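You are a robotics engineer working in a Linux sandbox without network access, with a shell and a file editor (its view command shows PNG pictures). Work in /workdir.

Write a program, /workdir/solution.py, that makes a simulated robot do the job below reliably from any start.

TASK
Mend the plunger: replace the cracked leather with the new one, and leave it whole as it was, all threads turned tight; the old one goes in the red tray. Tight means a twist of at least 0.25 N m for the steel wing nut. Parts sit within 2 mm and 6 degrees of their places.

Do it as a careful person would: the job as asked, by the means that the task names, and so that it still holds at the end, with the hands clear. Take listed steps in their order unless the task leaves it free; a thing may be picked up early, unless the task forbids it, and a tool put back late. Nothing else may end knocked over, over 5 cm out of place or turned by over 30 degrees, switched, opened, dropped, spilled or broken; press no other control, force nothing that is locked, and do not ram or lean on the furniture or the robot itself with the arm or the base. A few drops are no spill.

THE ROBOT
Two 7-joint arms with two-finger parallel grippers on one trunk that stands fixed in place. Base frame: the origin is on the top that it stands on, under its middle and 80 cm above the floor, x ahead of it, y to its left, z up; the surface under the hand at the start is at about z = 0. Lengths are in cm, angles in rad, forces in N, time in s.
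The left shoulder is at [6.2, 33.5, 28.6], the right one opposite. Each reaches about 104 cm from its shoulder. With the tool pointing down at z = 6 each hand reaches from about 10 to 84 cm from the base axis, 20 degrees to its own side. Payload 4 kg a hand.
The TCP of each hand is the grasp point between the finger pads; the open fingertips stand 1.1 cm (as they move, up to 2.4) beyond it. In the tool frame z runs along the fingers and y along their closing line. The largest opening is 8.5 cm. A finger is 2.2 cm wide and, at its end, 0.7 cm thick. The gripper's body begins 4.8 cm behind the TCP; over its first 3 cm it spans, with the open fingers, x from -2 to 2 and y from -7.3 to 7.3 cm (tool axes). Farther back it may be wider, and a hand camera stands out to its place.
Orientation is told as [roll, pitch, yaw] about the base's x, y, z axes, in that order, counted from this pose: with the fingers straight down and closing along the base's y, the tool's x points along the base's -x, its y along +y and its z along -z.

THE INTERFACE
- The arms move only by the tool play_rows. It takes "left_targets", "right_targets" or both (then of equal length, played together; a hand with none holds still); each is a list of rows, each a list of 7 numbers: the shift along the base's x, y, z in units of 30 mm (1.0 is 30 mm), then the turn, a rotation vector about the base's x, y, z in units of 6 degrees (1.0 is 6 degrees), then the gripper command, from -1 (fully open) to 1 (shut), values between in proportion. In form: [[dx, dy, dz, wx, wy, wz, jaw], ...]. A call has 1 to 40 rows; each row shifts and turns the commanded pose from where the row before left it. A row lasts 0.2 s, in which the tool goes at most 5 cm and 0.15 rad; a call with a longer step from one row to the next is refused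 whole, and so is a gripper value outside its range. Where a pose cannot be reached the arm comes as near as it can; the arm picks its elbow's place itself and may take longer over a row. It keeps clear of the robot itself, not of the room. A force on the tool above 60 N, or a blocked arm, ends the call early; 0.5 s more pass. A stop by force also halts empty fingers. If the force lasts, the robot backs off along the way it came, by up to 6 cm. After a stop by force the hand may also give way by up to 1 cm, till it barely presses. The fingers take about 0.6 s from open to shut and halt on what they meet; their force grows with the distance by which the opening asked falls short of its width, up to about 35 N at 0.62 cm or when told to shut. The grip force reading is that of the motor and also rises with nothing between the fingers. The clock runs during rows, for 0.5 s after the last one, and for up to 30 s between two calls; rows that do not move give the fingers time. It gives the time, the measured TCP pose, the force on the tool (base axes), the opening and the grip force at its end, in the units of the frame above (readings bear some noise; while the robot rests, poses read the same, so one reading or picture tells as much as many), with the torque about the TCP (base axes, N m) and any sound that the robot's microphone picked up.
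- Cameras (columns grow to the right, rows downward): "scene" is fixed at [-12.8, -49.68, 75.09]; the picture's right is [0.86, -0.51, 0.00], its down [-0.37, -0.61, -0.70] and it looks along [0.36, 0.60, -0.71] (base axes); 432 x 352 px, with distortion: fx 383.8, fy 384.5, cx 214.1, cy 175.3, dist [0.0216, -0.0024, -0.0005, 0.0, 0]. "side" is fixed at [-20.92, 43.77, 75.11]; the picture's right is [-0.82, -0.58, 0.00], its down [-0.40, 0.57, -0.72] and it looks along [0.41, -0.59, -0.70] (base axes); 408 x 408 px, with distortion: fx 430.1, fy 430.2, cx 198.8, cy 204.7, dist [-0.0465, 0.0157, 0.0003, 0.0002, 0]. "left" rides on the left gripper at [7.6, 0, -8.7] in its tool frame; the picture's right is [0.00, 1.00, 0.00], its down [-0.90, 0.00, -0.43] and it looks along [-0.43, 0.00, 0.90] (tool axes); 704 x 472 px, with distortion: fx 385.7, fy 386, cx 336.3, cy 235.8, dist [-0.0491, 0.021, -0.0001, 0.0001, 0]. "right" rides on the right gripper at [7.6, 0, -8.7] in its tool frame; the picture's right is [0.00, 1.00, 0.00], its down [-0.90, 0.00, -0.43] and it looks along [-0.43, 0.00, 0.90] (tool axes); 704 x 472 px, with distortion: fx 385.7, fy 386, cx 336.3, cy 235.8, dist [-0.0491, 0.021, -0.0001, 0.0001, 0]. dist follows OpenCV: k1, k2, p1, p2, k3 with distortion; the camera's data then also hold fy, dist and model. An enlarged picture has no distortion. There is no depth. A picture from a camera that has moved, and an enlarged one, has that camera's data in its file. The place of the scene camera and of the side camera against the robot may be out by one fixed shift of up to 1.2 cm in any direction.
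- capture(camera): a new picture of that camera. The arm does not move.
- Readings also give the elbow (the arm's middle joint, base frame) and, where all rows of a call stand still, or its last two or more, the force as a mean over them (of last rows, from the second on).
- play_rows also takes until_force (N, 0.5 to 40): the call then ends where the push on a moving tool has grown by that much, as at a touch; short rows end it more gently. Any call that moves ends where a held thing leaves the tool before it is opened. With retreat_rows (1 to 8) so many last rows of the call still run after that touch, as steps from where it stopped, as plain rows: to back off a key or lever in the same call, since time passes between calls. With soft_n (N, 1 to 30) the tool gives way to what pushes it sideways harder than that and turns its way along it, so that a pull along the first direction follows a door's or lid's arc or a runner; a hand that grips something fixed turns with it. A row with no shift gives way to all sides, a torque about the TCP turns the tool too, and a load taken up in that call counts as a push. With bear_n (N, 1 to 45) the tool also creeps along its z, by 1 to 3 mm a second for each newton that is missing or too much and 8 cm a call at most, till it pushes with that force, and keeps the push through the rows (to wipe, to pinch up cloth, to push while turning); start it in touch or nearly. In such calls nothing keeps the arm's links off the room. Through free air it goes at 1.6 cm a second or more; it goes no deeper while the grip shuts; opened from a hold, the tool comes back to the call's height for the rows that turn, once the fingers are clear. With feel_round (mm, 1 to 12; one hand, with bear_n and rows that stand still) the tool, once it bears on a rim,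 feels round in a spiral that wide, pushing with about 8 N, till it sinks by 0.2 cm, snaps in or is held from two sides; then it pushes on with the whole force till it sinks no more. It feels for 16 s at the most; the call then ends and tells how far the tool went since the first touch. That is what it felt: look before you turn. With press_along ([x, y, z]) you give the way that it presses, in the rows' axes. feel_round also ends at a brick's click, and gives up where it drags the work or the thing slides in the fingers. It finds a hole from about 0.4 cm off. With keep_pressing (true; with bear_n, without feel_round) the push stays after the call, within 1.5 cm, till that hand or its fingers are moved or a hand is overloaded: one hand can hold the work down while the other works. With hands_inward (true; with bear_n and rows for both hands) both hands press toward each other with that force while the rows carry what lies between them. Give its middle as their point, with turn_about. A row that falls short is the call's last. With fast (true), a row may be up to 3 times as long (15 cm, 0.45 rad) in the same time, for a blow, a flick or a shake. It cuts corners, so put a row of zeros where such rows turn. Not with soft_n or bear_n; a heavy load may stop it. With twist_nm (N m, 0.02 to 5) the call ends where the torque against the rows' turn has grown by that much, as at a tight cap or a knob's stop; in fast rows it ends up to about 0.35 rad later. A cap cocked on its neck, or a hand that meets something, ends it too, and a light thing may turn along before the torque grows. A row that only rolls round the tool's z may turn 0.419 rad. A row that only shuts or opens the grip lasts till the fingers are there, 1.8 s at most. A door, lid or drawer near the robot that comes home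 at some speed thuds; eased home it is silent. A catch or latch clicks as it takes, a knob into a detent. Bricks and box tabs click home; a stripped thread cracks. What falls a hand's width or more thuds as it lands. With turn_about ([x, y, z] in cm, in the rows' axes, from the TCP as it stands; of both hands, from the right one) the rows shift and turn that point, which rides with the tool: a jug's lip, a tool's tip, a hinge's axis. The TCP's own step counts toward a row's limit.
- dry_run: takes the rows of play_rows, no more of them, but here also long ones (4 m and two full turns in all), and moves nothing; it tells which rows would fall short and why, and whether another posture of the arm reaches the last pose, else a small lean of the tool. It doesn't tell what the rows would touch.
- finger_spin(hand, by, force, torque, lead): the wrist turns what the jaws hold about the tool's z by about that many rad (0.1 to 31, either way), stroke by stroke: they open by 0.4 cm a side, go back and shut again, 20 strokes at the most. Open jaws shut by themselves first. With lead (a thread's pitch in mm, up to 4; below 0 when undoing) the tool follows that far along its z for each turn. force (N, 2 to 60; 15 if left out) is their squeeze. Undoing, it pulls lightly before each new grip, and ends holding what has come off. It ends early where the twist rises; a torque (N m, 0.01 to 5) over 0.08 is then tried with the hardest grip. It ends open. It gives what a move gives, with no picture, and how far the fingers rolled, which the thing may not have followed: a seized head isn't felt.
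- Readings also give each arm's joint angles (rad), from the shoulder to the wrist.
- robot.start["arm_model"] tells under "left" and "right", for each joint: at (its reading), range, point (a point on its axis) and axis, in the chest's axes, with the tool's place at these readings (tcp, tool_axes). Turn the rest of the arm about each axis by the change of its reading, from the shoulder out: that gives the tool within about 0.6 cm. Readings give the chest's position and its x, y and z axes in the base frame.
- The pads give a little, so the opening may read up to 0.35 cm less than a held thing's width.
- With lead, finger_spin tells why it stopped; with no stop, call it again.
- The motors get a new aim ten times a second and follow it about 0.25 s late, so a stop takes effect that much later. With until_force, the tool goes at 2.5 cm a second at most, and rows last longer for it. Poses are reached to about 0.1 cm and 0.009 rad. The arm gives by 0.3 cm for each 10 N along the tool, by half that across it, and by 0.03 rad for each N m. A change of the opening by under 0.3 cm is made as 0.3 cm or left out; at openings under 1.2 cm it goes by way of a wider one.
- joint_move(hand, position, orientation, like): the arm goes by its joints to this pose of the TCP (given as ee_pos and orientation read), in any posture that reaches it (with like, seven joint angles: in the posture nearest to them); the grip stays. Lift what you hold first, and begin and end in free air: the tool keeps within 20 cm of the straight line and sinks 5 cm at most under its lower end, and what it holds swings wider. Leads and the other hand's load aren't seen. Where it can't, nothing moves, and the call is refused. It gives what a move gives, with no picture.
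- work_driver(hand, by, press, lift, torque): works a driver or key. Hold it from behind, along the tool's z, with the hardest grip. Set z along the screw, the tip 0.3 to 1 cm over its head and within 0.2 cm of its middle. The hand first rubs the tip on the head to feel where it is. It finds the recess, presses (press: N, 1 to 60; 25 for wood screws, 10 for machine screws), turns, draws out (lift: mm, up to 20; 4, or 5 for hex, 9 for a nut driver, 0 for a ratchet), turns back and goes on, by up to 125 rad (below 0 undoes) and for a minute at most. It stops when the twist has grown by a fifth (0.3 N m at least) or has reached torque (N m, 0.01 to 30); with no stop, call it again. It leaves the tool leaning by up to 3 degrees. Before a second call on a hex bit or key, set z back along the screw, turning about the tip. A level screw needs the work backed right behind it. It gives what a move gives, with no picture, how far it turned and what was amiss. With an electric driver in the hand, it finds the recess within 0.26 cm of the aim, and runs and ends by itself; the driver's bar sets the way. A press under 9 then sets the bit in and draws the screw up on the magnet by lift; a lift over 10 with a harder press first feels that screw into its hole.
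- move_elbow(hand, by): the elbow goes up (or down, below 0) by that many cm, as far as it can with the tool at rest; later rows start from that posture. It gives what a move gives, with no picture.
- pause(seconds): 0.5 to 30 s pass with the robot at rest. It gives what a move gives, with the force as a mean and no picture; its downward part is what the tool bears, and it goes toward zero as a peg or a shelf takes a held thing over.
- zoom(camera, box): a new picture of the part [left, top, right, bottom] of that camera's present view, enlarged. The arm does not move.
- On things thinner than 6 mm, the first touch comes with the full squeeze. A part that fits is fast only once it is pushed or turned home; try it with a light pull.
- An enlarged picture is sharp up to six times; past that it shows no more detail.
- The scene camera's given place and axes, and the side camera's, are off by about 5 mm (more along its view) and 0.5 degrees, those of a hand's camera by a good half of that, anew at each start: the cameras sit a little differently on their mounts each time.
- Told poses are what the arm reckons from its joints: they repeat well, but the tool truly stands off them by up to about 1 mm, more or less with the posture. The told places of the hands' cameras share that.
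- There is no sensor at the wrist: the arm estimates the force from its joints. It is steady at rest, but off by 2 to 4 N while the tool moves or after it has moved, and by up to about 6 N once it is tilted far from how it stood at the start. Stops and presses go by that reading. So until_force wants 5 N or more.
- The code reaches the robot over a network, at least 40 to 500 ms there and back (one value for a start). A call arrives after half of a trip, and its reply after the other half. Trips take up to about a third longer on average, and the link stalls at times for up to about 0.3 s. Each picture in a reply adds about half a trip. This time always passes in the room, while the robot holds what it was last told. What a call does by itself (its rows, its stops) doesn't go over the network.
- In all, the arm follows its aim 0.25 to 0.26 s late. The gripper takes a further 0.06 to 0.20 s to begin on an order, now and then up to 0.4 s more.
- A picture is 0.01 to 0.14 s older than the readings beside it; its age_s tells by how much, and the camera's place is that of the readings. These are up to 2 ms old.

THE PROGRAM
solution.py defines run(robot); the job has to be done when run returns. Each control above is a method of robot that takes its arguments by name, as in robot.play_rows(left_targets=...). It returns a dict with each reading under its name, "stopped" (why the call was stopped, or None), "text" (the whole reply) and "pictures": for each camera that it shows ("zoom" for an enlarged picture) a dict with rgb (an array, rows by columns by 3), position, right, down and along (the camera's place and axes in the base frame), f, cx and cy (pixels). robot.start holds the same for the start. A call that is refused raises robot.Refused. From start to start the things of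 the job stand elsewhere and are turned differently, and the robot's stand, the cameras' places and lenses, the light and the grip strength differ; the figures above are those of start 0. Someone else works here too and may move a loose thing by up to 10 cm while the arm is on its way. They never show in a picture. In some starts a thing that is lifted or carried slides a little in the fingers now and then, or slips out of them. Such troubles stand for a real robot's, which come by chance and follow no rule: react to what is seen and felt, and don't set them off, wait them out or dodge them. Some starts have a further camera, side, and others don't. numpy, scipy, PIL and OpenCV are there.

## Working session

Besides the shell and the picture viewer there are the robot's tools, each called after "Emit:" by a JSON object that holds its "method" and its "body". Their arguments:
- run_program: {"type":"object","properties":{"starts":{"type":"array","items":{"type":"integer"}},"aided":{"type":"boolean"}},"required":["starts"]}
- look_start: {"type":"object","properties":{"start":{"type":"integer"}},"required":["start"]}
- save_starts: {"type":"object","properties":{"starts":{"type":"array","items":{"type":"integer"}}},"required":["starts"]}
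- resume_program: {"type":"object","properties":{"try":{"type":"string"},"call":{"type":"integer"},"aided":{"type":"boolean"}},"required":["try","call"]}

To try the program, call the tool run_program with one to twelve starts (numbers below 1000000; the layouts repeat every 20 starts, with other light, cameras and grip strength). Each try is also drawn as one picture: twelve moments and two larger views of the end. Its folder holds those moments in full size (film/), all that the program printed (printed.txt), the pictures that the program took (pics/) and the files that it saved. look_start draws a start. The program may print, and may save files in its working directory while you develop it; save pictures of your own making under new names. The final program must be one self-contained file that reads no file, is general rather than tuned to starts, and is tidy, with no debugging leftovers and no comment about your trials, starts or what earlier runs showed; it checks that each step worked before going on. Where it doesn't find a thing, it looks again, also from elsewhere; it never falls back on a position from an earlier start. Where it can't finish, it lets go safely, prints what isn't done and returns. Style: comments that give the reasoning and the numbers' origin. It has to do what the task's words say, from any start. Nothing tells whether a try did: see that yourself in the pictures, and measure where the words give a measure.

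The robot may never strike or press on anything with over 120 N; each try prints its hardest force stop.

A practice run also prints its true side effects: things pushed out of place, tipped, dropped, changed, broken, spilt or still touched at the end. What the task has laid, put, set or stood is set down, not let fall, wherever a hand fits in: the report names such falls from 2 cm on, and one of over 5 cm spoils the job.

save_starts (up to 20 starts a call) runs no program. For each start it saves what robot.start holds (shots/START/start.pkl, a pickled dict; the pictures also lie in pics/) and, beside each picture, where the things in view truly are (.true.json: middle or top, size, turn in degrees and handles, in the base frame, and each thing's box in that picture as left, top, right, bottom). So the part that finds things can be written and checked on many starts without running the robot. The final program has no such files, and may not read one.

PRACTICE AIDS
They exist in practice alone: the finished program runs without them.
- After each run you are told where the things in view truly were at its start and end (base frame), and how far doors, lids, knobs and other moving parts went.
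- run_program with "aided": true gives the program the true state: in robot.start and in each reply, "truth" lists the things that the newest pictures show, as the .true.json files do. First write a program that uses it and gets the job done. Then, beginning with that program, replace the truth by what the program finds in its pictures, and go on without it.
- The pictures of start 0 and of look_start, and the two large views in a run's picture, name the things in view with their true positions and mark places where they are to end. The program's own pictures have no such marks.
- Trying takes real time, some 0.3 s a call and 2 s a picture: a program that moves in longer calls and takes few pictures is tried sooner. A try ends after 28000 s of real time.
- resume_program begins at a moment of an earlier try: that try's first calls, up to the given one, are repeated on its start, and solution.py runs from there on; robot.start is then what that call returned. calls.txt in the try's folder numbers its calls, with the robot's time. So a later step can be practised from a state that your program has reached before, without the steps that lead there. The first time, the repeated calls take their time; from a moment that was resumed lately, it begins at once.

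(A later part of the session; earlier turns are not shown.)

Emit:
{"method": "run_program", "body": {"starts": [210,214,215,216,218,219,200,201,203,205]}}

```text
start 210: the program ran to its end; ended at 472 s after 230 calls; force stops 0; side effects: none; picture: runs/047_start210/film.png
truly, at the start (base frame, cm): new leather middle [13.0, -15.3, 0.9], turned -113.0 degrees; brass spreader middle [14.0, -2.0, 8.1], turned -90.0 degrees; steel wing nut middle [14.0, -2.0, 10.8], turned -90.0 degrees; cracked leather middle [14.0, -2.0, 7.1], turned -90.0 degrees; scrap tray top [12.5, 13.0, 0.4], turned -90.0 degrees; flower press crank middle [43.0, 6.0, 28.4], turned to 0.0 degrees (shut 0.0, open 1800.0); flower press platen middle [49.0, 6.0, 11.5], slid to 0.0 (shut 0.0, open 8.6); 20 gram weight middle [41.0, -23.0, 1.0], turned -90.0 degrees; daisy head middle [29.0, 16.0, 0.7], turned -90.0 degrees; daisy head middle [31.5, 4.5, 0.7], turned -10.0 degrees; 20 gram weight middle [41.0, -28.5, 1.0], turned -90.0 degrees; beeswax block middle [28.0, -18.0, 1.9], turned -80.0 degrees; daisy head middle [25.5, 9.5, 0.7], turned -50.0 degrees; olive soap cake middle [28.0, -29.0, 2.0], turned -98.0 degrees; 50 gram weight middle [41.0, -34.0, 1.4], turned -90.0 degrees; daisy head middle [27.0, -3.5, 0.7], turned 30.0 degrees
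truly, at the end (base frame, cm): new leather middle [14.0, -1.9, 7.1], turned -112.0 degrees; brass spreader middle [14.0, -2.0, 8.1], turned -105.0 degrees; steel wing nut middle [14.0, -2.0, 10.8], turned -105.0 degrees; cracked leather middle [12.5, 13.1, 1.3], turned -58.0 degrees; scrap tray top [12.5, 13.0, 0.4], turned -90.0 degrees; flower press crank middle [43.0, 6.0, 28.4], turned to 0.0 degrees (shut 0.0, open 1800.0); nutcracker lever middle [53.9, 54.0, 20.8], turned to 0.0 degrees (shut 0.0, open 93.0); daisy head middle [27.0, -3.5, 0.7], turned 30.0 degrees; beeswax block middle [28.0, -18.0, 1.9], turned -80.0 degrees; daisy head middle [31.5, 4.5, 0.7], turned -10.0 degrees; daisy head middle [25.5, 9.5, 0.7], turned -50.0 degrees; flower press platen middle [49.0, 6.0, 11.5], slid to 0.0 (shut 0.0, open 8.6); red tray middle [12.5, 13.0, 0.9], turned -90.0 degrees; daisy head middle [29.0, 16.0, 0.7], turned -90.0 degrees; olive soap cake middle [28.0, -29.0, 2.0], turned -98.0 degrees; 20 gram weight middle [41.0, -23.0, 1.0], turned -90.0 degrees
truly, parts that move: flower press crank turns from 0 (shut) to 1800 (open) degrees: 0 at the start, 0 to 0 on the way, 0 at the end; flower press platen slides from 0 (shut) to 86 (open) mm: 0 at the start, 0 to 0 on the way, 0 at the end; nutcracker lever turns from 0 (shut) to 93 (open) degrees: 0 at the start, 0 to 0 on the way, 0 at the end
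The wing nut is seated and was turned with 0.56 N m.
The plunger is mended and the cracked leather lies in the red tray.

start 214: the program ran to its end; ended at 483 s after 226 calls; force stops 0; side effects: none; picture: runs/047_start214/film.png
truly, at the start (base frame, cm): new leather middle [13.3, -18.9, 0.9], turned -137.0 degrees; brass spreader middle [9.0, 3.0, 8.1], turned -90.0 degrees; steel wing nut middle [9.0, 3.0, 10.8], turned -90.0 degrees; cracked leather middle [9.0, 3.0, 7.1], turned -90.0 degrees; scrap tray top [7.5, 18.0, 0.4], turned -90.0 degrees; flower press crank middle [38.1, 11.0, 28.4], turned to 0.0 degrees (shut 0.0, open 1800.0); flower press platen middle [44.0, 11.0, 11.5], slid to 0.0 (shut 0.0, open 8.6); walnut middle [41.0, 35.0, 1.4], turned 110.0 degrees; daisy head middle [24.0, 21.0, 0.7], turned -90.0 degrees; walnut middle [41.0, 42.0, 1.4], turned 70.0 degrees; kernel dish middle [26.0, 40.0, 2.1], turned -90.0 degrees; daisy head middle [26.5, 9.5, 0.7], turned -10.0 degrees; daisy head middle [20.5, 14.5, 0.7], turned -50.0 degrees; nutcracker lever middle [48.9, 59.0, 20.8], turned to 0.0 degrees (shut 0.0, open 93.0); 20 gram weight middle [36.0, -18.0, 1.0], turned -90.0 degrees; beeswax block middle [23.0, -13.0, 1.9], turned -80.0 degrees
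truly, at the end (base frame, cm): new leather middle [9.0, 3.0, 7.0], turned -167.0 degrees; brass spreader middle [9.0, 3.0, 8.1], turned -106.0 degrees; steel wing nut middle [9.0, 3.0, 10.8], turned -85.0 degrees; cracked leather middle [7.6, 18.1, 1.3], turned -61.0 degrees; scrap tray top [7.5, 18.0, 0.4], turned -90.0 degrees; flower press crank middle [38.1, 11.0, 28.4], turned to 0.0 degrees (shut 0.0, open 1800.0); nutcracker lever middle [48.9, 59.0, 20.8], turned to 0.0 degrees (shut 0.0, open 93.0); beeswax block middle [23.0, -13.0, 1.9], turned -80.0 degrees; daisy head middle [22.0, 1.5, 0.7], turned 30.0 degrees; flower press platen middle [44.0, 11.0, 11.5], slid to 0.0 (shut 0.0, open 8.6); daisy head middle [26.5, 9.5, 0.7], turned -10.0 degrees; olive soap cake middle [23.0, -24.0, 2.0], turned -98.0 degrees; 20 gram weight middle [36.0, -18.0, 1.0], turned -90.0 degrees; daisy head middle [20.5, 14.5, 0.7], turned -50.0 degrees; 20 gram weight middle [36.0, -23.5, 1.0], turned -90.0 degrees; daisy head middle [24.0, 21.0, 0.7], turned -90.0 degrees
truly, parts that move: flower press crank turns from 0 (shut) to 1800 (open) degrees: 0 at the start, 0 to 0 on the way, 0 at the end; flower press platen slides from 0 (shut) to 86 (open) mm: 0 at the start, 0 to 0 on the way, 0 at the end; nutcracker lever turns from 0 (shut) to 93 (open) degrees: 0 at the start, 0 to 0 on the way, 0 at the end
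Trouble: the wing nut slipped out of the fingers
Trouble: the spreader is no longer where it was
The wing nut is seated and was turned with 0.95 N m.
The plunger is mended and the cracked leather lies in the red tray.

start 215: the program ran to its end; ended at 506 s after 291 calls; force stops 0; side effects: none; picture: runs/047_start215/film.png
truly, at the start (base frame, cm): new leather middle [10.1, -11.3, 0.9], turned 78.0 degrees; brass spreader middle [9.0, 3.0, 8.1], turned -90.0 degrees; steel wing nut middle [9.0, 3.0, 10.8], turned -90.0 degrees; cracked leather middle [9.0, 3.0, 7.1], turned -90.0 degrees; scrap tray top [7.5, 18.0, 0.4], turned -90.0 degrees; flower press crank middle [38.1, 11.0, 28.4], turned to 0.0 degrees (shut 0.0, open 1800.0); flower press platen middle [44.0, 11.0, 11.5], slid to 0.0 (shut 0.0, open 8.6); 20 gram weight middle [36.0, -18.0, 1.0], turned -90.0 degrees; beeswax block middle [23.0, -13.0, 1.9], turned -80.0 degrees; nutcracker lever middle [48.9, 59.0, 20.8], turned to 0.0 degrees (shut 0.0, open 93.0); daisy head middle [22.0, 1.5, 0.7], turned 30.0 degrees; daisy head middle [26.5, 9.5, 0.7], turned -10.0 degrees; kernel dish middle [26.0, 40.0, 2.1], turned -90.0 degrees; walnut middle [41.0, 35.0, 1.4], turned 110.0 degrees; 20 gram weight middle [36.0, -23.5, 1.0], turned -90.0 degrees; walnut middle [41.0, 42.0, 1.4], turned 70.0 degrees
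truly, at the end (base frame, cm): new leather middle [9.0, 3.1, 7.0], turned 33.0 degrees; brass spreader middle [9.0, 3.1, 8.1], turned -60.0 degrees; steel wing nut middle [9.0, 3.0, 10.8], turned -74.0 degrees; cracked leather middle [7.4, 18.2, 1.3], turned -63.0 degrees; scrap tray top [7.5, 18.0, 0.4], turned -90.0 degrees; flower press crank middle [38.1, 11.0, 28.4], turned to 0.0 degrees (shut 0.0, open 1800.0); nutcracker lever middle [48.9, 59.0, 20.8], turned to 0.0 degrees (shut 0.0, open 93.0); beeswax block middle [23.0, -13.0, 1.9], turned -80.0 degrees; daisy head middle [22.0, 1.5, 0.7], turned 30.0 degrees; flower press platen middle [44.0, 11.0, 11.5], slid to 0.0 (shut 0.0, open 8.6); daisy head middle [26.5, 9.5, 0.7], turned -10.0 degrees; olive soap cake middle [23.0, -24.0, 2.0], turned -98.0 degrees; 20 gram weight middle [36.0, -18.0, 1.0], turned -90.0 degrees; daisy head middle [20.5, 14.5, 0.7], turned -50.0 degrees; 20 gram weight middle [36.0, -23.5, 1.0], turned -90.0 degrees; daisy head middle [24.0, 21.0, 0.7], turned -90.0 degrees
truly, parts that move: flower press crank turns from 0 (shut) to 1800 (open) degrees: 0 at the start, 0 to 0 on the way, 0 at the end; flower press platen slides from 0 (shut) to 86 (open) mm: 0 at the start, 0 to 0 on the way, 0 at the end; nutcracker lever turns from 0 (shut) to 93 (open) degrees: 0 at the start, 0 to 0 on the way, 0 at the end
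The wing nut is seated and was turned with 0.88 N m.
The plunger is mended and the cracked leather lies in the red tray.

start 216: the program ran to its end; ended at 501 s after 232 calls; force stops 0; side effects: none; picture: runs/047_start216/film.png
truly, at the start (base frame, cm): new leather middle [0.4, -15.4, 0.9], turned 79.0 degrees; brass spreader middle [14.0, -2.0, 8.1], turned -90.0 degrees; steel wing nut middle [14.0, -2.0, 10.8], turned -90.0 degrees; cracked leather middle [14.0, -2.0, 7.1], turned -90.0 degrees; scrap tray top [12.5, 13.0, 0.4], turned -90.0 degrees; flower press crank middle [43.0, 6.0, 28.4], turned to 0.0 degrees (shut 0.0, open 1800.0); flower press platen middle [49.0, 6.0, 11.5], slid to 0.0 (shut 0.0, open 8.6); 20 gram weight middle [41.0, -28.5, 1.0], turned -90.0 degrees; daisy head middle [31.5, 4.5, 0.7], turned -10.0 degrees; daisy head middle [29.0, 16.0, 0.7], turned -90.0 degrees; 20 gram weight middle [41.0, -23.0, 1.0], turned -90.0 degrees; 50 gram weight middle [41.0, -34.0, 1.4], turned -90.0 degrees; walnut middle [46.0, 30.0, 1.4], turned 110.0 degrees; 100 gram weight middle [41.0, -39.5, 1.8], turned -90.0 degrees; daisy head middle [25.5, 9.5, 0.7], turned -50.0 degrees; 200 gram weight middle [41.0, -45.0, 2.2], turned -90.0 degrees
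truly, at the end (base frame, cm): new leather middle [14.0, -1.9, 7.1], turned 79.0 degrees; brass spreader middle [14.0, -1.9, 8.1], turned -105.0 degrees; steel wing nut middle [14.0, -2.0, 10.8], turned -91.0 degrees; cracked leather middle [12.4, 13.1, 1.3], turned -59.0 degrees; scrap tray top [12.5, 13.0, 0.4], turned -90.0 degrees; flower press crank middle [43.0, 6.0, 28.4], turned to 0.0 degrees (shut 0.0, open 1800.0); nutcracker lever middle [53.9, 54.0, 20.8], turned to 0.0 degrees (shut 0.0, open 93.0); daisy head middle [27.0, -3.5, 0.7], turned 30.0 degrees; beeswax block middle [28.0, -18.0, 1.9], turned -80.0 degrees; daisy head middle [31.5, 4.5, 0.7], turned -10.0 degrees; daisy head middle [25.5, 9.5, 0.7], turned -50.0 degrees; flower press platen middle [49.0, 6.0, 11.5], slid to 0.0 (shut 0.0, open 8.6); red tray middle [12.5, 13.0, 0.9], turned -90.0 degrees; daisy head middle [29.0, 16.0, 0.7], turned -90.0 degrees; olive soap cake middle [28.0, -29.0, 2.0], turned -98.0 degrees; 20 gram weight middle [41.0, -23.0, 1.0], turned -90.0 degrees
truly, parts that move: flower press crank turns from 0 (shut) to 1800 (open) degrees: 0 at the start, 0 to 0 on the way, 0 at the end; flower press platen slides from 0 (shut) to 86 (open) mm: 0 at the start, 0 to 0 on the way, 0 at the end; nutcracker lever turns from 0 (shut) to 93 (open) degrees: 0 at the start, 0 to 0 on the way, 0 at the end
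The wing nut is seated and was turned with 0.77 N m.
The plunger is mended and the cracked leather lies in the red tray.

start 218: the program ran to its end; ended at 473 s after 220 calls; force stops 0; side effects: none; picture: runs/047_start218/film.png
truly, at the start (base frame, cm): new leather middle [5.9, -13.3, 0.9], turned -144.0 degrees; brass spreader middle [9.0, 3.0, 8.1], turned -90.0 degrees; steel wing nut middle [9.0, 3.0, 10.8], turned -90.0 degrees; cracked leather middle [9.0, 3.0, 7.1], turned -90.0 degrees; scrap tray top [7.5, 18.0, 0.4], turned -90.0 degrees; flower press crank middle [38.1, 11.0, 28.4], turned to 0.0 degrees (shut 0.0, open 1800.0); nutcracker lever middle [48.9, 59.0, 20.8], turned to 0.0 degrees (shut 0.0, open 93.0); flower press platen middle [44.0, 11.0, 11.5], slid to 0.0 (shut 0.0, open 8.6); walnut middle [41.0, 35.0, 1.4], turned 110.0 degrees; walnut middle [41.0, 42.0, 1.4], turned 70.0 degrees; kernel dish middle [26.0, 40.0, 2.1], turned -90.0 degrees; 20 gram weight middle [36.0, -18.0, 1.0], turned -90.0 degrees; beeswax block middle [23.0, -13.0, 1.9], turned -80.0 degrees; daisy head middle [22.0, 1.5, 0.7], turned 30.0 degrees; daisy head middle [24.0, 21.0, 0.7], turned -90.0 degrees; daisy head middle [26.5, 9.5, 0.7], turned -10.0 degrees
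truly, at the end (base frame, cm): new leather middle [9.0, 3.0, 7.0], turned -175.0 degrees; brass spreader middle [9.0, 3.1, 8.1], turned -60.0 degrees; steel wing nut middle [9.0, 3.0, 10.8], turned -98.0 degrees; cracked leather middle [7.5, 18.1, 1.3], turned -61.0 degrees; scrap tray top [7.5, 18.0, 0.4], turned -90.0 degrees; flower press crank middle [38.1, 11.0, 28.4], turned to 0.0 degrees (shut 0.0, open 1800.0); nutcracker lever middle [48.9, 59.0, 20.8], turned to 0.0 degrees (shut 0.0, open 93.0); beeswax block middle [23.0, -13.0, 1.9], turned -80.0 degrees; daisy head middle [22.0, 1.5, 0.7], turned 30.0 degrees; flower press platen middle [44.0, 11.0, 11.5], slid to 0.0 (shut 0.0, open 8.6); daisy head middle [26.5, 9.5, 0.7], turned -10.0 degrees; olive soap cake middle [23.0, -24.0, 2.0], turned -98.0 degrees; 20 gram weight middle [36.0, -18.0, 1.0], turned -90.0 degrees; daisy head middle [20.5, 14.5, 0.7], turned -50.0 degrees; 20 gram weight middle [36.0, -23.5, 1.0], turned -90.0 degrees; daisy head middle [24.0, 21.0, 0.7], turned -90.0 degrees
truly, parts that move: flower press crank turns from 0 (shut) to 1800 (open) degrees: 0 at the start, 0 to 0 on the way, 0 at the end; nutcracker lever turns from 0 (shut) to 93 (open) degrees: 0 at the start, 0 to 0 on the way, 0 at the end; flower press platen slides from 0 (shut) to 86 (open) mm: 0 at the start, 0 to 0 on the way, 0 at the end
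The wing nut is seated and was turned with 0.84 N m.
The plunger is mended and the cracked leather lies in the red tray.

start 219: the program ran to its end; ended at 486 s after 211 calls; force stops 0; side effects: none; picture: runs/047_start219/film.png
truly, at the start (base frame, cm): new leather middle [4.9, -11.9, 0.9], turned 128.0 degrees; brass spreader middle [14.0, -7.0, 8.1], turned -90.0 degrees; steel wing nut middle [14.0, -7.0, 10.8], turned -90.0 degrees; cracked leather middle [14.0, -7.0, 7.1], turned -90.0 degrees; scrap tray top [12.5, 8.0, 0.4], turned -90.0 degrees; flower press crank middle [43.0, 1.0, 28.4], turned to 0.0 degrees (shut 0.0, open 1800.0); flower press platen middle [49.0, 1.0, 11.5], slid to 0.0 (shut 0.0, open 8.6); 200 gram weight middle [41.0, -50.0, 2.2], turned -90.0 degrees; 100 gram weight middle [41.0, -44.5, 1.8], turned -90.0 degrees; 50 gram weight middle [41.0, -39.0, 1.4], turned -90.0 degrees; 20 gram weight middle [41.0, -33.5, 1.0], turned -90.0 degrees; olive soap cake middle [28.0, -34.0, 2.0], turned -98.0 degrees; 20 gram weight middle [41.0, -28.0, 1.0], turned -90.0 degrees; daisy head middle [31.5, -0.5, 0.7], turned -10.0 degrees; walnut middle [46.0, 25.0, 1.4], turned 110.0 degrees; daisy head middle [29.0, 11.0, 0.7], turned -90.0 degrees
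truly, at the end (base frame, cm): new leather middle [14.0, -7.0, 7.0], turned 128.0 degrees; brass spreader middle [14.0, -6.9, 8.1], turned -105.0 degrees; steel wing nut middle [14.0, -7.0, 10.8], turned -104.0 degrees; cracked leather middle [12.5, 7.8, 1.3], turned -59.0 degrees; scrap tray top [12.5, 8.0, 0.4], turned -90.0 degrees; flower press crank middle [43.0, 1.0, 28.4], turned to 0.0 degrees (shut 0.0, open 1800.0); nutcracker lever middle [53.9, 49.0, 20.8], turned to 0.0 degrees (shut 0.0, open 93.0); daisy head middle [27.0, -8.5, 0.7], turned 30.0 degrees; daisy head middle [25.5, 4.5, 0.7], turned -50.0 degrees; daisy head middle [31.5, -0.5, 0.7], turned -10.0 degrees; flower press platen middle [49.0, 1.0, 11.5], slid to 0.0 (shut 0.0, open 8.6); red tray middle [12.5, 8.0, 0.9], turned -90.0 degrees; beeswax block middle [28.0, -23.0, 1.9], turned -80.0 degrees; daisy head middle [29.0, 11.0, 0.7], turned -90.0 degrees; olive soap cake middle [28.0, -34.0, 2.0], turned -98.0 degrees; kernel dish middle [31.0, 30.0, 2.1], turned -90.0 degrees
truly, parts that move: flower press crank turns from 0 (shut) to 1800 (open) degrees: 0 at the start, 0 to 0 on the way, 0 at the end; flower press platen slides from 0 (shut) to 86 (open) mm: 0 at the start, 0 to 0 on the way, 0 at the end; nutcracker lever turns from 0 (shut) to 93 (open) degrees: 0 at the start, 0 to 0 on the way, 0 at the end
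The wing nut is seated and was turned with 0.95 N m.
The plunger is mended and the cracked leather lies in the red tray.

start 200: the program ran to its end; ended at 470 s after 222 calls; force stops 0; side effects: none; picture: runs/047_start200/film.png
truly, at the start (base frame, cm): new leather middle [11.6, -14.3, 0.9], turned 32.0 degrees; brass spreader middle [14.0, -2.0, 8.1], turned -90.0 degrees; steel wing nut middle [14.0, -2.0, 10.8], turned -90.0 degrees; cracked leather middle [14.0, -2.0, 7.1], turned -90.0 degrees; scrap tray top [12.5, 13.0, 0.4], turned -90.0 degrees; flower press crank middle [43.0, 6.0, 28.4], turned to 0.0 degrees (shut 0.0, open 1800.0); flower press platen middle [49.0, 6.0, 11.5], slid to 0.0 (shut 0.0, open 8.6); 20 gram weight middle [41.0, -28.5, 1.0], turned -90.0 degrees; 50 gram weight middle [41.0, -34.0, 1.4], turned -90.0 degrees; 20 gram weight middle [41.0, -23.0, 1.0], turned -90.0 degrees; 100 gram weight middle [41.0, -39.5, 1.8], turned -90.0 degrees; daisy head middle [31.5, 4.5, 0.7], turned -10.0 degrees; daisy head middle [29.0, 16.0, 0.7], turned -90.0 degrees; daisy head middle [25.5, 9.5, 0.7], turned -50.0 degrees; 200 gram weight middle [41.0, -45.0, 2.2], turned -90.0 degrees; olive soap cake middle [28.0, -29.0, 2.0], turned -98.0 degrees
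truly, at the end (base frame, cm): new leather middle [14.0, -2.0, 7.0], turned 32.0 degrees; brass spreader middle [14.1, -2.0, 8.1], turned -105.0 degrees; steel wing nut middle [14.0, -2.0, 10.8], turned -128.0 degrees; cracked leather middle [12.4, 12.8, 1.3], turned -59.0 degrees; scrap tray top [12.5, 13.0, 0.4], turned -90.0 degrees; flower press crank middle [43.0, 6.0, 28.4], turned to 0.0 degrees (shut 0.0, open 1800.0); nutcracker lever middle [53.9, 54.0, 20.8], turned to 0.0 degrees (shut 0.0, open 93.0); daisy head middle [27.0, -3.5, 0.7], turned 30.0 degrees; beeswax block middle [28.0, -18.0, 1.9], turned -80.0 degrees; daisy head middle [31.5, 4.5, 0.7], turned -10.0 degrees; daisy head middle [25.5, 9.5, 0.7], turned -50.0 degrees; flower press platen middle [49.0, 6.0, 11.5], slid to 0.0 (shut 0.0, open 8.6); red tray middle [12.5, 13.0, 0.9], turned -90.0 degrees; daisy head middle [29.0, 16.0, 0.7], turned -90.0 degrees; olive soap cake middle [28.0, -29.0, 2.0], turned -98.0 degrees; 20 gram weight middle [41.0, -23.0, 1.0], turned -90.0 degrees
truly, parts that move: flower press crank turns from 0 (shut) to 1800 (open) degrees: 0 at the start, 0 to 0 on the way, 0 at the end; flower press platen slides from 0 (shut) to 86 (open) mm: 0 at the start, 0 to 0 on the way, 0 at the end; nutcracker lever turns from 0 (shut) to 93 (open) degrees: 0 at the start, 0 to 0 on the way, 0 at the end
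The wing nut is seated and was turned with 0.64 N m.
The plunger is mended and the cracked leather lies in the red tray.

start 201: the program ran to its end; ended at 512 s after 292 calls; force stops 0; side effects: none; picture: runs/047_start201/film.png
truly, at the start (base frame, cm): new leather middle [2.4, -20.1, 0.9], turned 116.0 degrees; brass spreader middle [14.0, -2.0, 8.1], turned -90.0 degrees; steel wing nut middle [14.0, -2.0, 10.8], turned -90.0 degrees; cracked leather middle [14.0, -2.0, 7.1], turned -90.0 degrees; scrap tray top [12.5, 13.0, 0.4], turned -90.0 degrees; flower press crank middle [43.0, 6.0, 28.4], turned to 0.0 degrees (shut 0.0, open 1800.0); flower press platen middle [49.0, 6.0, 11.5], slid to 0.0 (shut 0.0, open 8.6); 20 gram weight middle [41.0, -28.5, 1.0], turned -90.0 degrees; 50 gram weight middle [41.0, -34.0, 1.4], turned -90.0 degrees; daisy head middle [31.5, 4.5, 0.7], turned -10.0 degrees; 20 gram weight middle [41.0, -23.0, 1.0], turned -90.0 degrees; daisy head middle [29.0, 16.0, 0.7], turned -90.0 degrees; 100 gram weight middle [41.0, -39.5, 1.8], turned -90.0 degrees; daisy head middle [25.5, 9.5, 0.7], turned -50.0 degrees; daisy head middle [27.0, -3.5, 0.7], turned 30.0 degrees; 200 gram weight middle [41.0, -45.0, 2.2], turned -90.0 degrees
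truly, at the end (base frame, cm): new leather middle [14.0, -2.0, 7.0], turned 101.0 degrees; brass spreader middle [14.0, -2.0, 8.1], turned -105.0 degrees; steel wing nut middle [14.0, -2.0, 10.8], turned -60.0 degrees; cracked leather middle [12.5, 13.1, 1.3], turned -58.0 degrees; scrap tray top [12.5, 13.0, 0.4], turned -90.0 degrees; flower press crank middle [43.0, 6.0, 28.4], turned to 0.0 degrees (shut 0.0, open 1800.0); nutcracker lever middle [53.9, 54.0, 20.8], turned to 0.0 degrees (shut 0.0, open 93.0); daisy head middle [27.0, -3.5, 0.7], turned 30.0 degrees; beeswax block middle [28.0, -18.0, 1.9], turned -80.0 degrees; daisy head middle [31.5, 4.5, 0.7], turned -10.0 degrees; daisy head middle [25.5, 9.5, 0.7], turned -50.0 degrees; flower press platen middle [49.0, 6.0, 11.5], slid to 0.0 (shut 0.0, open 8.6); red tray middle [12.5, 13.0, 0.9], turned -90.0 degrees; daisy head middle [29.0, 16.0, 0.7], turned -90.0 degrees; olive soap cake middle [28.0, -29.0, 2.0], turned -98.0 degrees; 20 gram weight middle [41.0, -23.0, 1.0], turned -90.0 degrees
truly, parts that move: flower press crank turns from 0 (shut) to 1800 (open) degrees: 0 at the start, 0 to 0 on the way, 0 at the end; flower press platen slides from 0 (shut) to 86 (open) mm: 0 at the start, 0 to 0 on the way, 0 at the end; nutcracker lever turns from 0 (shut) to 93 (open) degrees: 0 at the start, 0 to 0 on the way, 0 at the end
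Trouble: the wing nut slipped out of the fingers
Trouble: the spreader slipped out of the fingers
The wing nut is seated and was turned with 0.61 N m.
The plunger is mended and the cracked leather lies in the red tray.

start 203: the program ran to its end; ended at 463 s after 233 calls; force stops 0; side effects: none; picture: runs/047_start203/film.png
truly, at the start (base frame, cm): new leather middle [10.6, -15.7, 0.9], turned -114.0 degrees; brass spreader middle [14.0, -2.0, 8.1], turned -90.0 degrees; steel wing nut middle [14.0, -2.0, 10.8], turned -90.0 degrees; cracked leather middle [14.0, -2.0, 7.1], turned -90.0 degrees; scrap tray top [12.5, 13.0, 0.4], turned -90.0 degrees; flower press crank middle [43.0, 6.0, 28.4], turned to 0.0 degrees (shut 0.0, open 1800.0); flower press platen middle [49.0, 6.0, 11.5], slid to 0.0 (shut 0.0, open 8.6); 20 gram weight middle [41.0, -28.5, 1.0], turned -90.0 degrees; 50 gram weight middle [41.0, -34.0, 1.4], turned -90.0 degrees; 20 gram weight middle [41.0, -23.0, 1.0], turned -90.0 degrees; 100 gram weight middle [41.0, -39.5, 1.8], turned -90.0 degrees; 200 gram weight middle [41.0, -45.0, 2.2], turned -90.0 degrees; olive soap cake middle [28.0, -29.0, 2.0], turned -98.0 degrees; beeswax block middle [28.0, -18.0, 1.9], turned -80.0 degrees; daisy head middle [31.5, 4.5, 0.7], turned -10.0 degrees; daisy head middle [29.0, 16.0, 0.7], turned -90.0 degrees
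truly, at the end (base frame, cm): new leather middle [14.0, -1.9, 7.0], turned -113.0 degrees; brass spreader middle [14.0, -2.0, 8.1], turned -105.0 degrees; steel wing nut middle [14.0, -2.0, 10.8], turned -104.0 degrees; cracked leather middle [12.4, 13.1, 1.3], turned -59.0 degrees; scrap tray top [12.5, 13.0, 0.4], turned -90.0 degrees; flower press crank middle [43.0, 6.0, 28.4], turned to 0.0 degrees (shut 0.0, open 1800.0); nutcracker lever middle [53.9, 54.0, 20.8], turned to 0.0 degrees (shut 0.0, open 93.0); daisy head middle [27.0, -3.5, 0.7], turned 30.0 degrees; beeswax block middle [28.0, -18.0, 1.9], turned -80.0 degrees; daisy head middle [31.5, 4.5, 0.7], turned -10.0 degrees; daisy head middle [25.5, 9.5, 0.7], turned -50.0 degrees; flower press platen middle [49.0, 6.0, 11.5], slid to 0.0 (shut 0.0, open 8.6); red tray middle [12.5, 13.0, 0.9], turned -90.0 degrees; daisy head middle [29.0, 16.0, 0.7], turned -90.0 degrees; olive soap cake middle [28.0, -29.0, 2.0], turned -98.0 degrees; 20 gram weight middle [41.0, -23.0, 1.0], turned -90.0 degrees
truly, parts that move: flower press crank turns from 0 (shut) to 1800 (open) degrees: 0 at the start, 0 to 0 on the way, 0 at the end; flower press platen slides from 0 (shut) to 86 (open) mm: 0 at the start, 0 to 0 on the way, 0 at the end; nutcracker lever turns from 0 (shut) to 93 (open) degrees: 0 at the start, 0 to 0 on the way, 0 at the end
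The wing nut is seated and was turned with 0.76 N m.
The plunger is mended and the cracked leather lies in the red tray.

start 205: the program ran to its end; ended at 445 s after 216 calls; force stops 0; side effects: none; picture: runs/047_start205/film.png
truly, at the start (base frame, cm): new leather middle [12.2, -21.6, 0.9], turned -76.0 degrees; brass spreader middle [14.0, -2.0, 8.1], turned -90.0 degrees; steel wing nut middle [14.0, -2.0, 10.8], turned -90.0 degrees; cracked leather middle [14.0, -2.0, 7.1], turned -90.0 degrees; scrap tray top [12.5, 13.0, 0.4], turned -90.0 degrees; flower press crank middle [43.0, 6.0, 28.4], turned to 0.0 degrees (shut 0.0, open 1800.0); flower press platen middle [49.0, 6.0, 11.5], slid to 0.0 (shut 0.0, open 8.6); olive soap cake middle [28.0, -29.0, 2.0], turned -98.0 degrees; 20 gram weight middle [41.0, -28.5, 1.0], turned -90.0 degrees; 20 gram weight middle [41.0, -23.0, 1.0], turned -90.0 degrees; 50 gram weight middle [41.0, -34.0, 1.4], turned -90.0 degrees; beeswax block middle [28.0, -18.0, 1.9], turned -80.0 degrees; 100 gram weight middle [41.0, -39.5, 1.8], turned -90.0 degrees; 200 gram weight middle [41.0, -45.0, 2.2], turned -90.0 degrees; walnut middle [46.0, 30.0, 1.4], turned 110.0 degrees; daisy head middle [31.5, 4.5, 0.7], turned -10.0 degrees
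truly, at the end (base frame, cm): new leather middle [14.0, -2.0, 7.0], turned -76.0 degrees; brass spreader middle [14.0, -1.9, 8.1], turned -120.0 degrees; steel wing nut middle [14.0, -2.0, 10.8], turned -138.0 degrees; cracked leather middle [12.3, 13.1, 1.3], turned -60.0 degrees; scrap tray top [12.5, 13.0, 0.4], turned -90.0 degrees; flower press crank middle [43.0, 6.0, 28.4], turned to 0.0 degrees (shut 0.0, open 1800.0); nutcracker lever middle [53.8, 54.0, 20.8], turned to 0.0 degrees (shut 0.0, open 93.0); daisy head middle [27.0, -3.5, 0.7], turned 30.0 degrees; beeswax block middle [28.0, -18.0, 1.9], turned -80.0 degrees; daisy head middle [31.5, 4.5, 0.7], turned -10.0 degrees; daisy head middle [25.5, 9.5, 0.7], turned -50.0 degrees; flower press platen middle [49.0, 6.0, 11.5], slid to 0.0 (shut 0.0, open 8.6); red tray middle [12.5, 13.0, 0.9], turned -90.0 degrees; daisy head middle [29.0, 16.0, 0.7], turned -90.0 degrees; olive soap cake middle [28.0, -29.0, 2.0], turned -98.0 degrees; 20 gram weight middle [41.0, -23.0, 1.0], turned -90.0 degrees
truly, parts that move: flower press crank turns from 0 (shut) to 1800 (open) degrees: 0 at the start, 0 to 0 on the way, 0 at the end; flower press platen slides from 0 (shut) to 86 (open) mm: 0 at the start, 0 to 0 on the way, 0 at the end; nutcracker lever turns from 0 (shut) to 93 (open) degrees: 0 at the start, 0 to 0 on the way, 0 at the end
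The wing nut is seated and was turned with 0.81 N m.
The plunger is mended and the cracked leather lies in the red tray.
```

```bash
cd /workdir && md5sum solution.py /tmp/solution_047.py && wc -l solution.py && ls runs | tail -15 && ls runs/047_start201 && grep -n -i -E "open\(|pickle|truth|debug|start [0-9]|TODO" solution.py
```

```text
cd5ba17893610e22ec632ce66ec01d47  solution.py
cd5ba17893610e22ec632ce66ec01d47  /tmp/solution_047.py
1603 solution.py
043_start106
043_start119
043_start42
045_start119
046_start1
047_start200
047_start201
047_start203
047_start205
047_start210
047_start214
047_start215
047_start216
047_start218
047_start219
calls.txt
film
film.png
pics
printed.txt
solution.py
```

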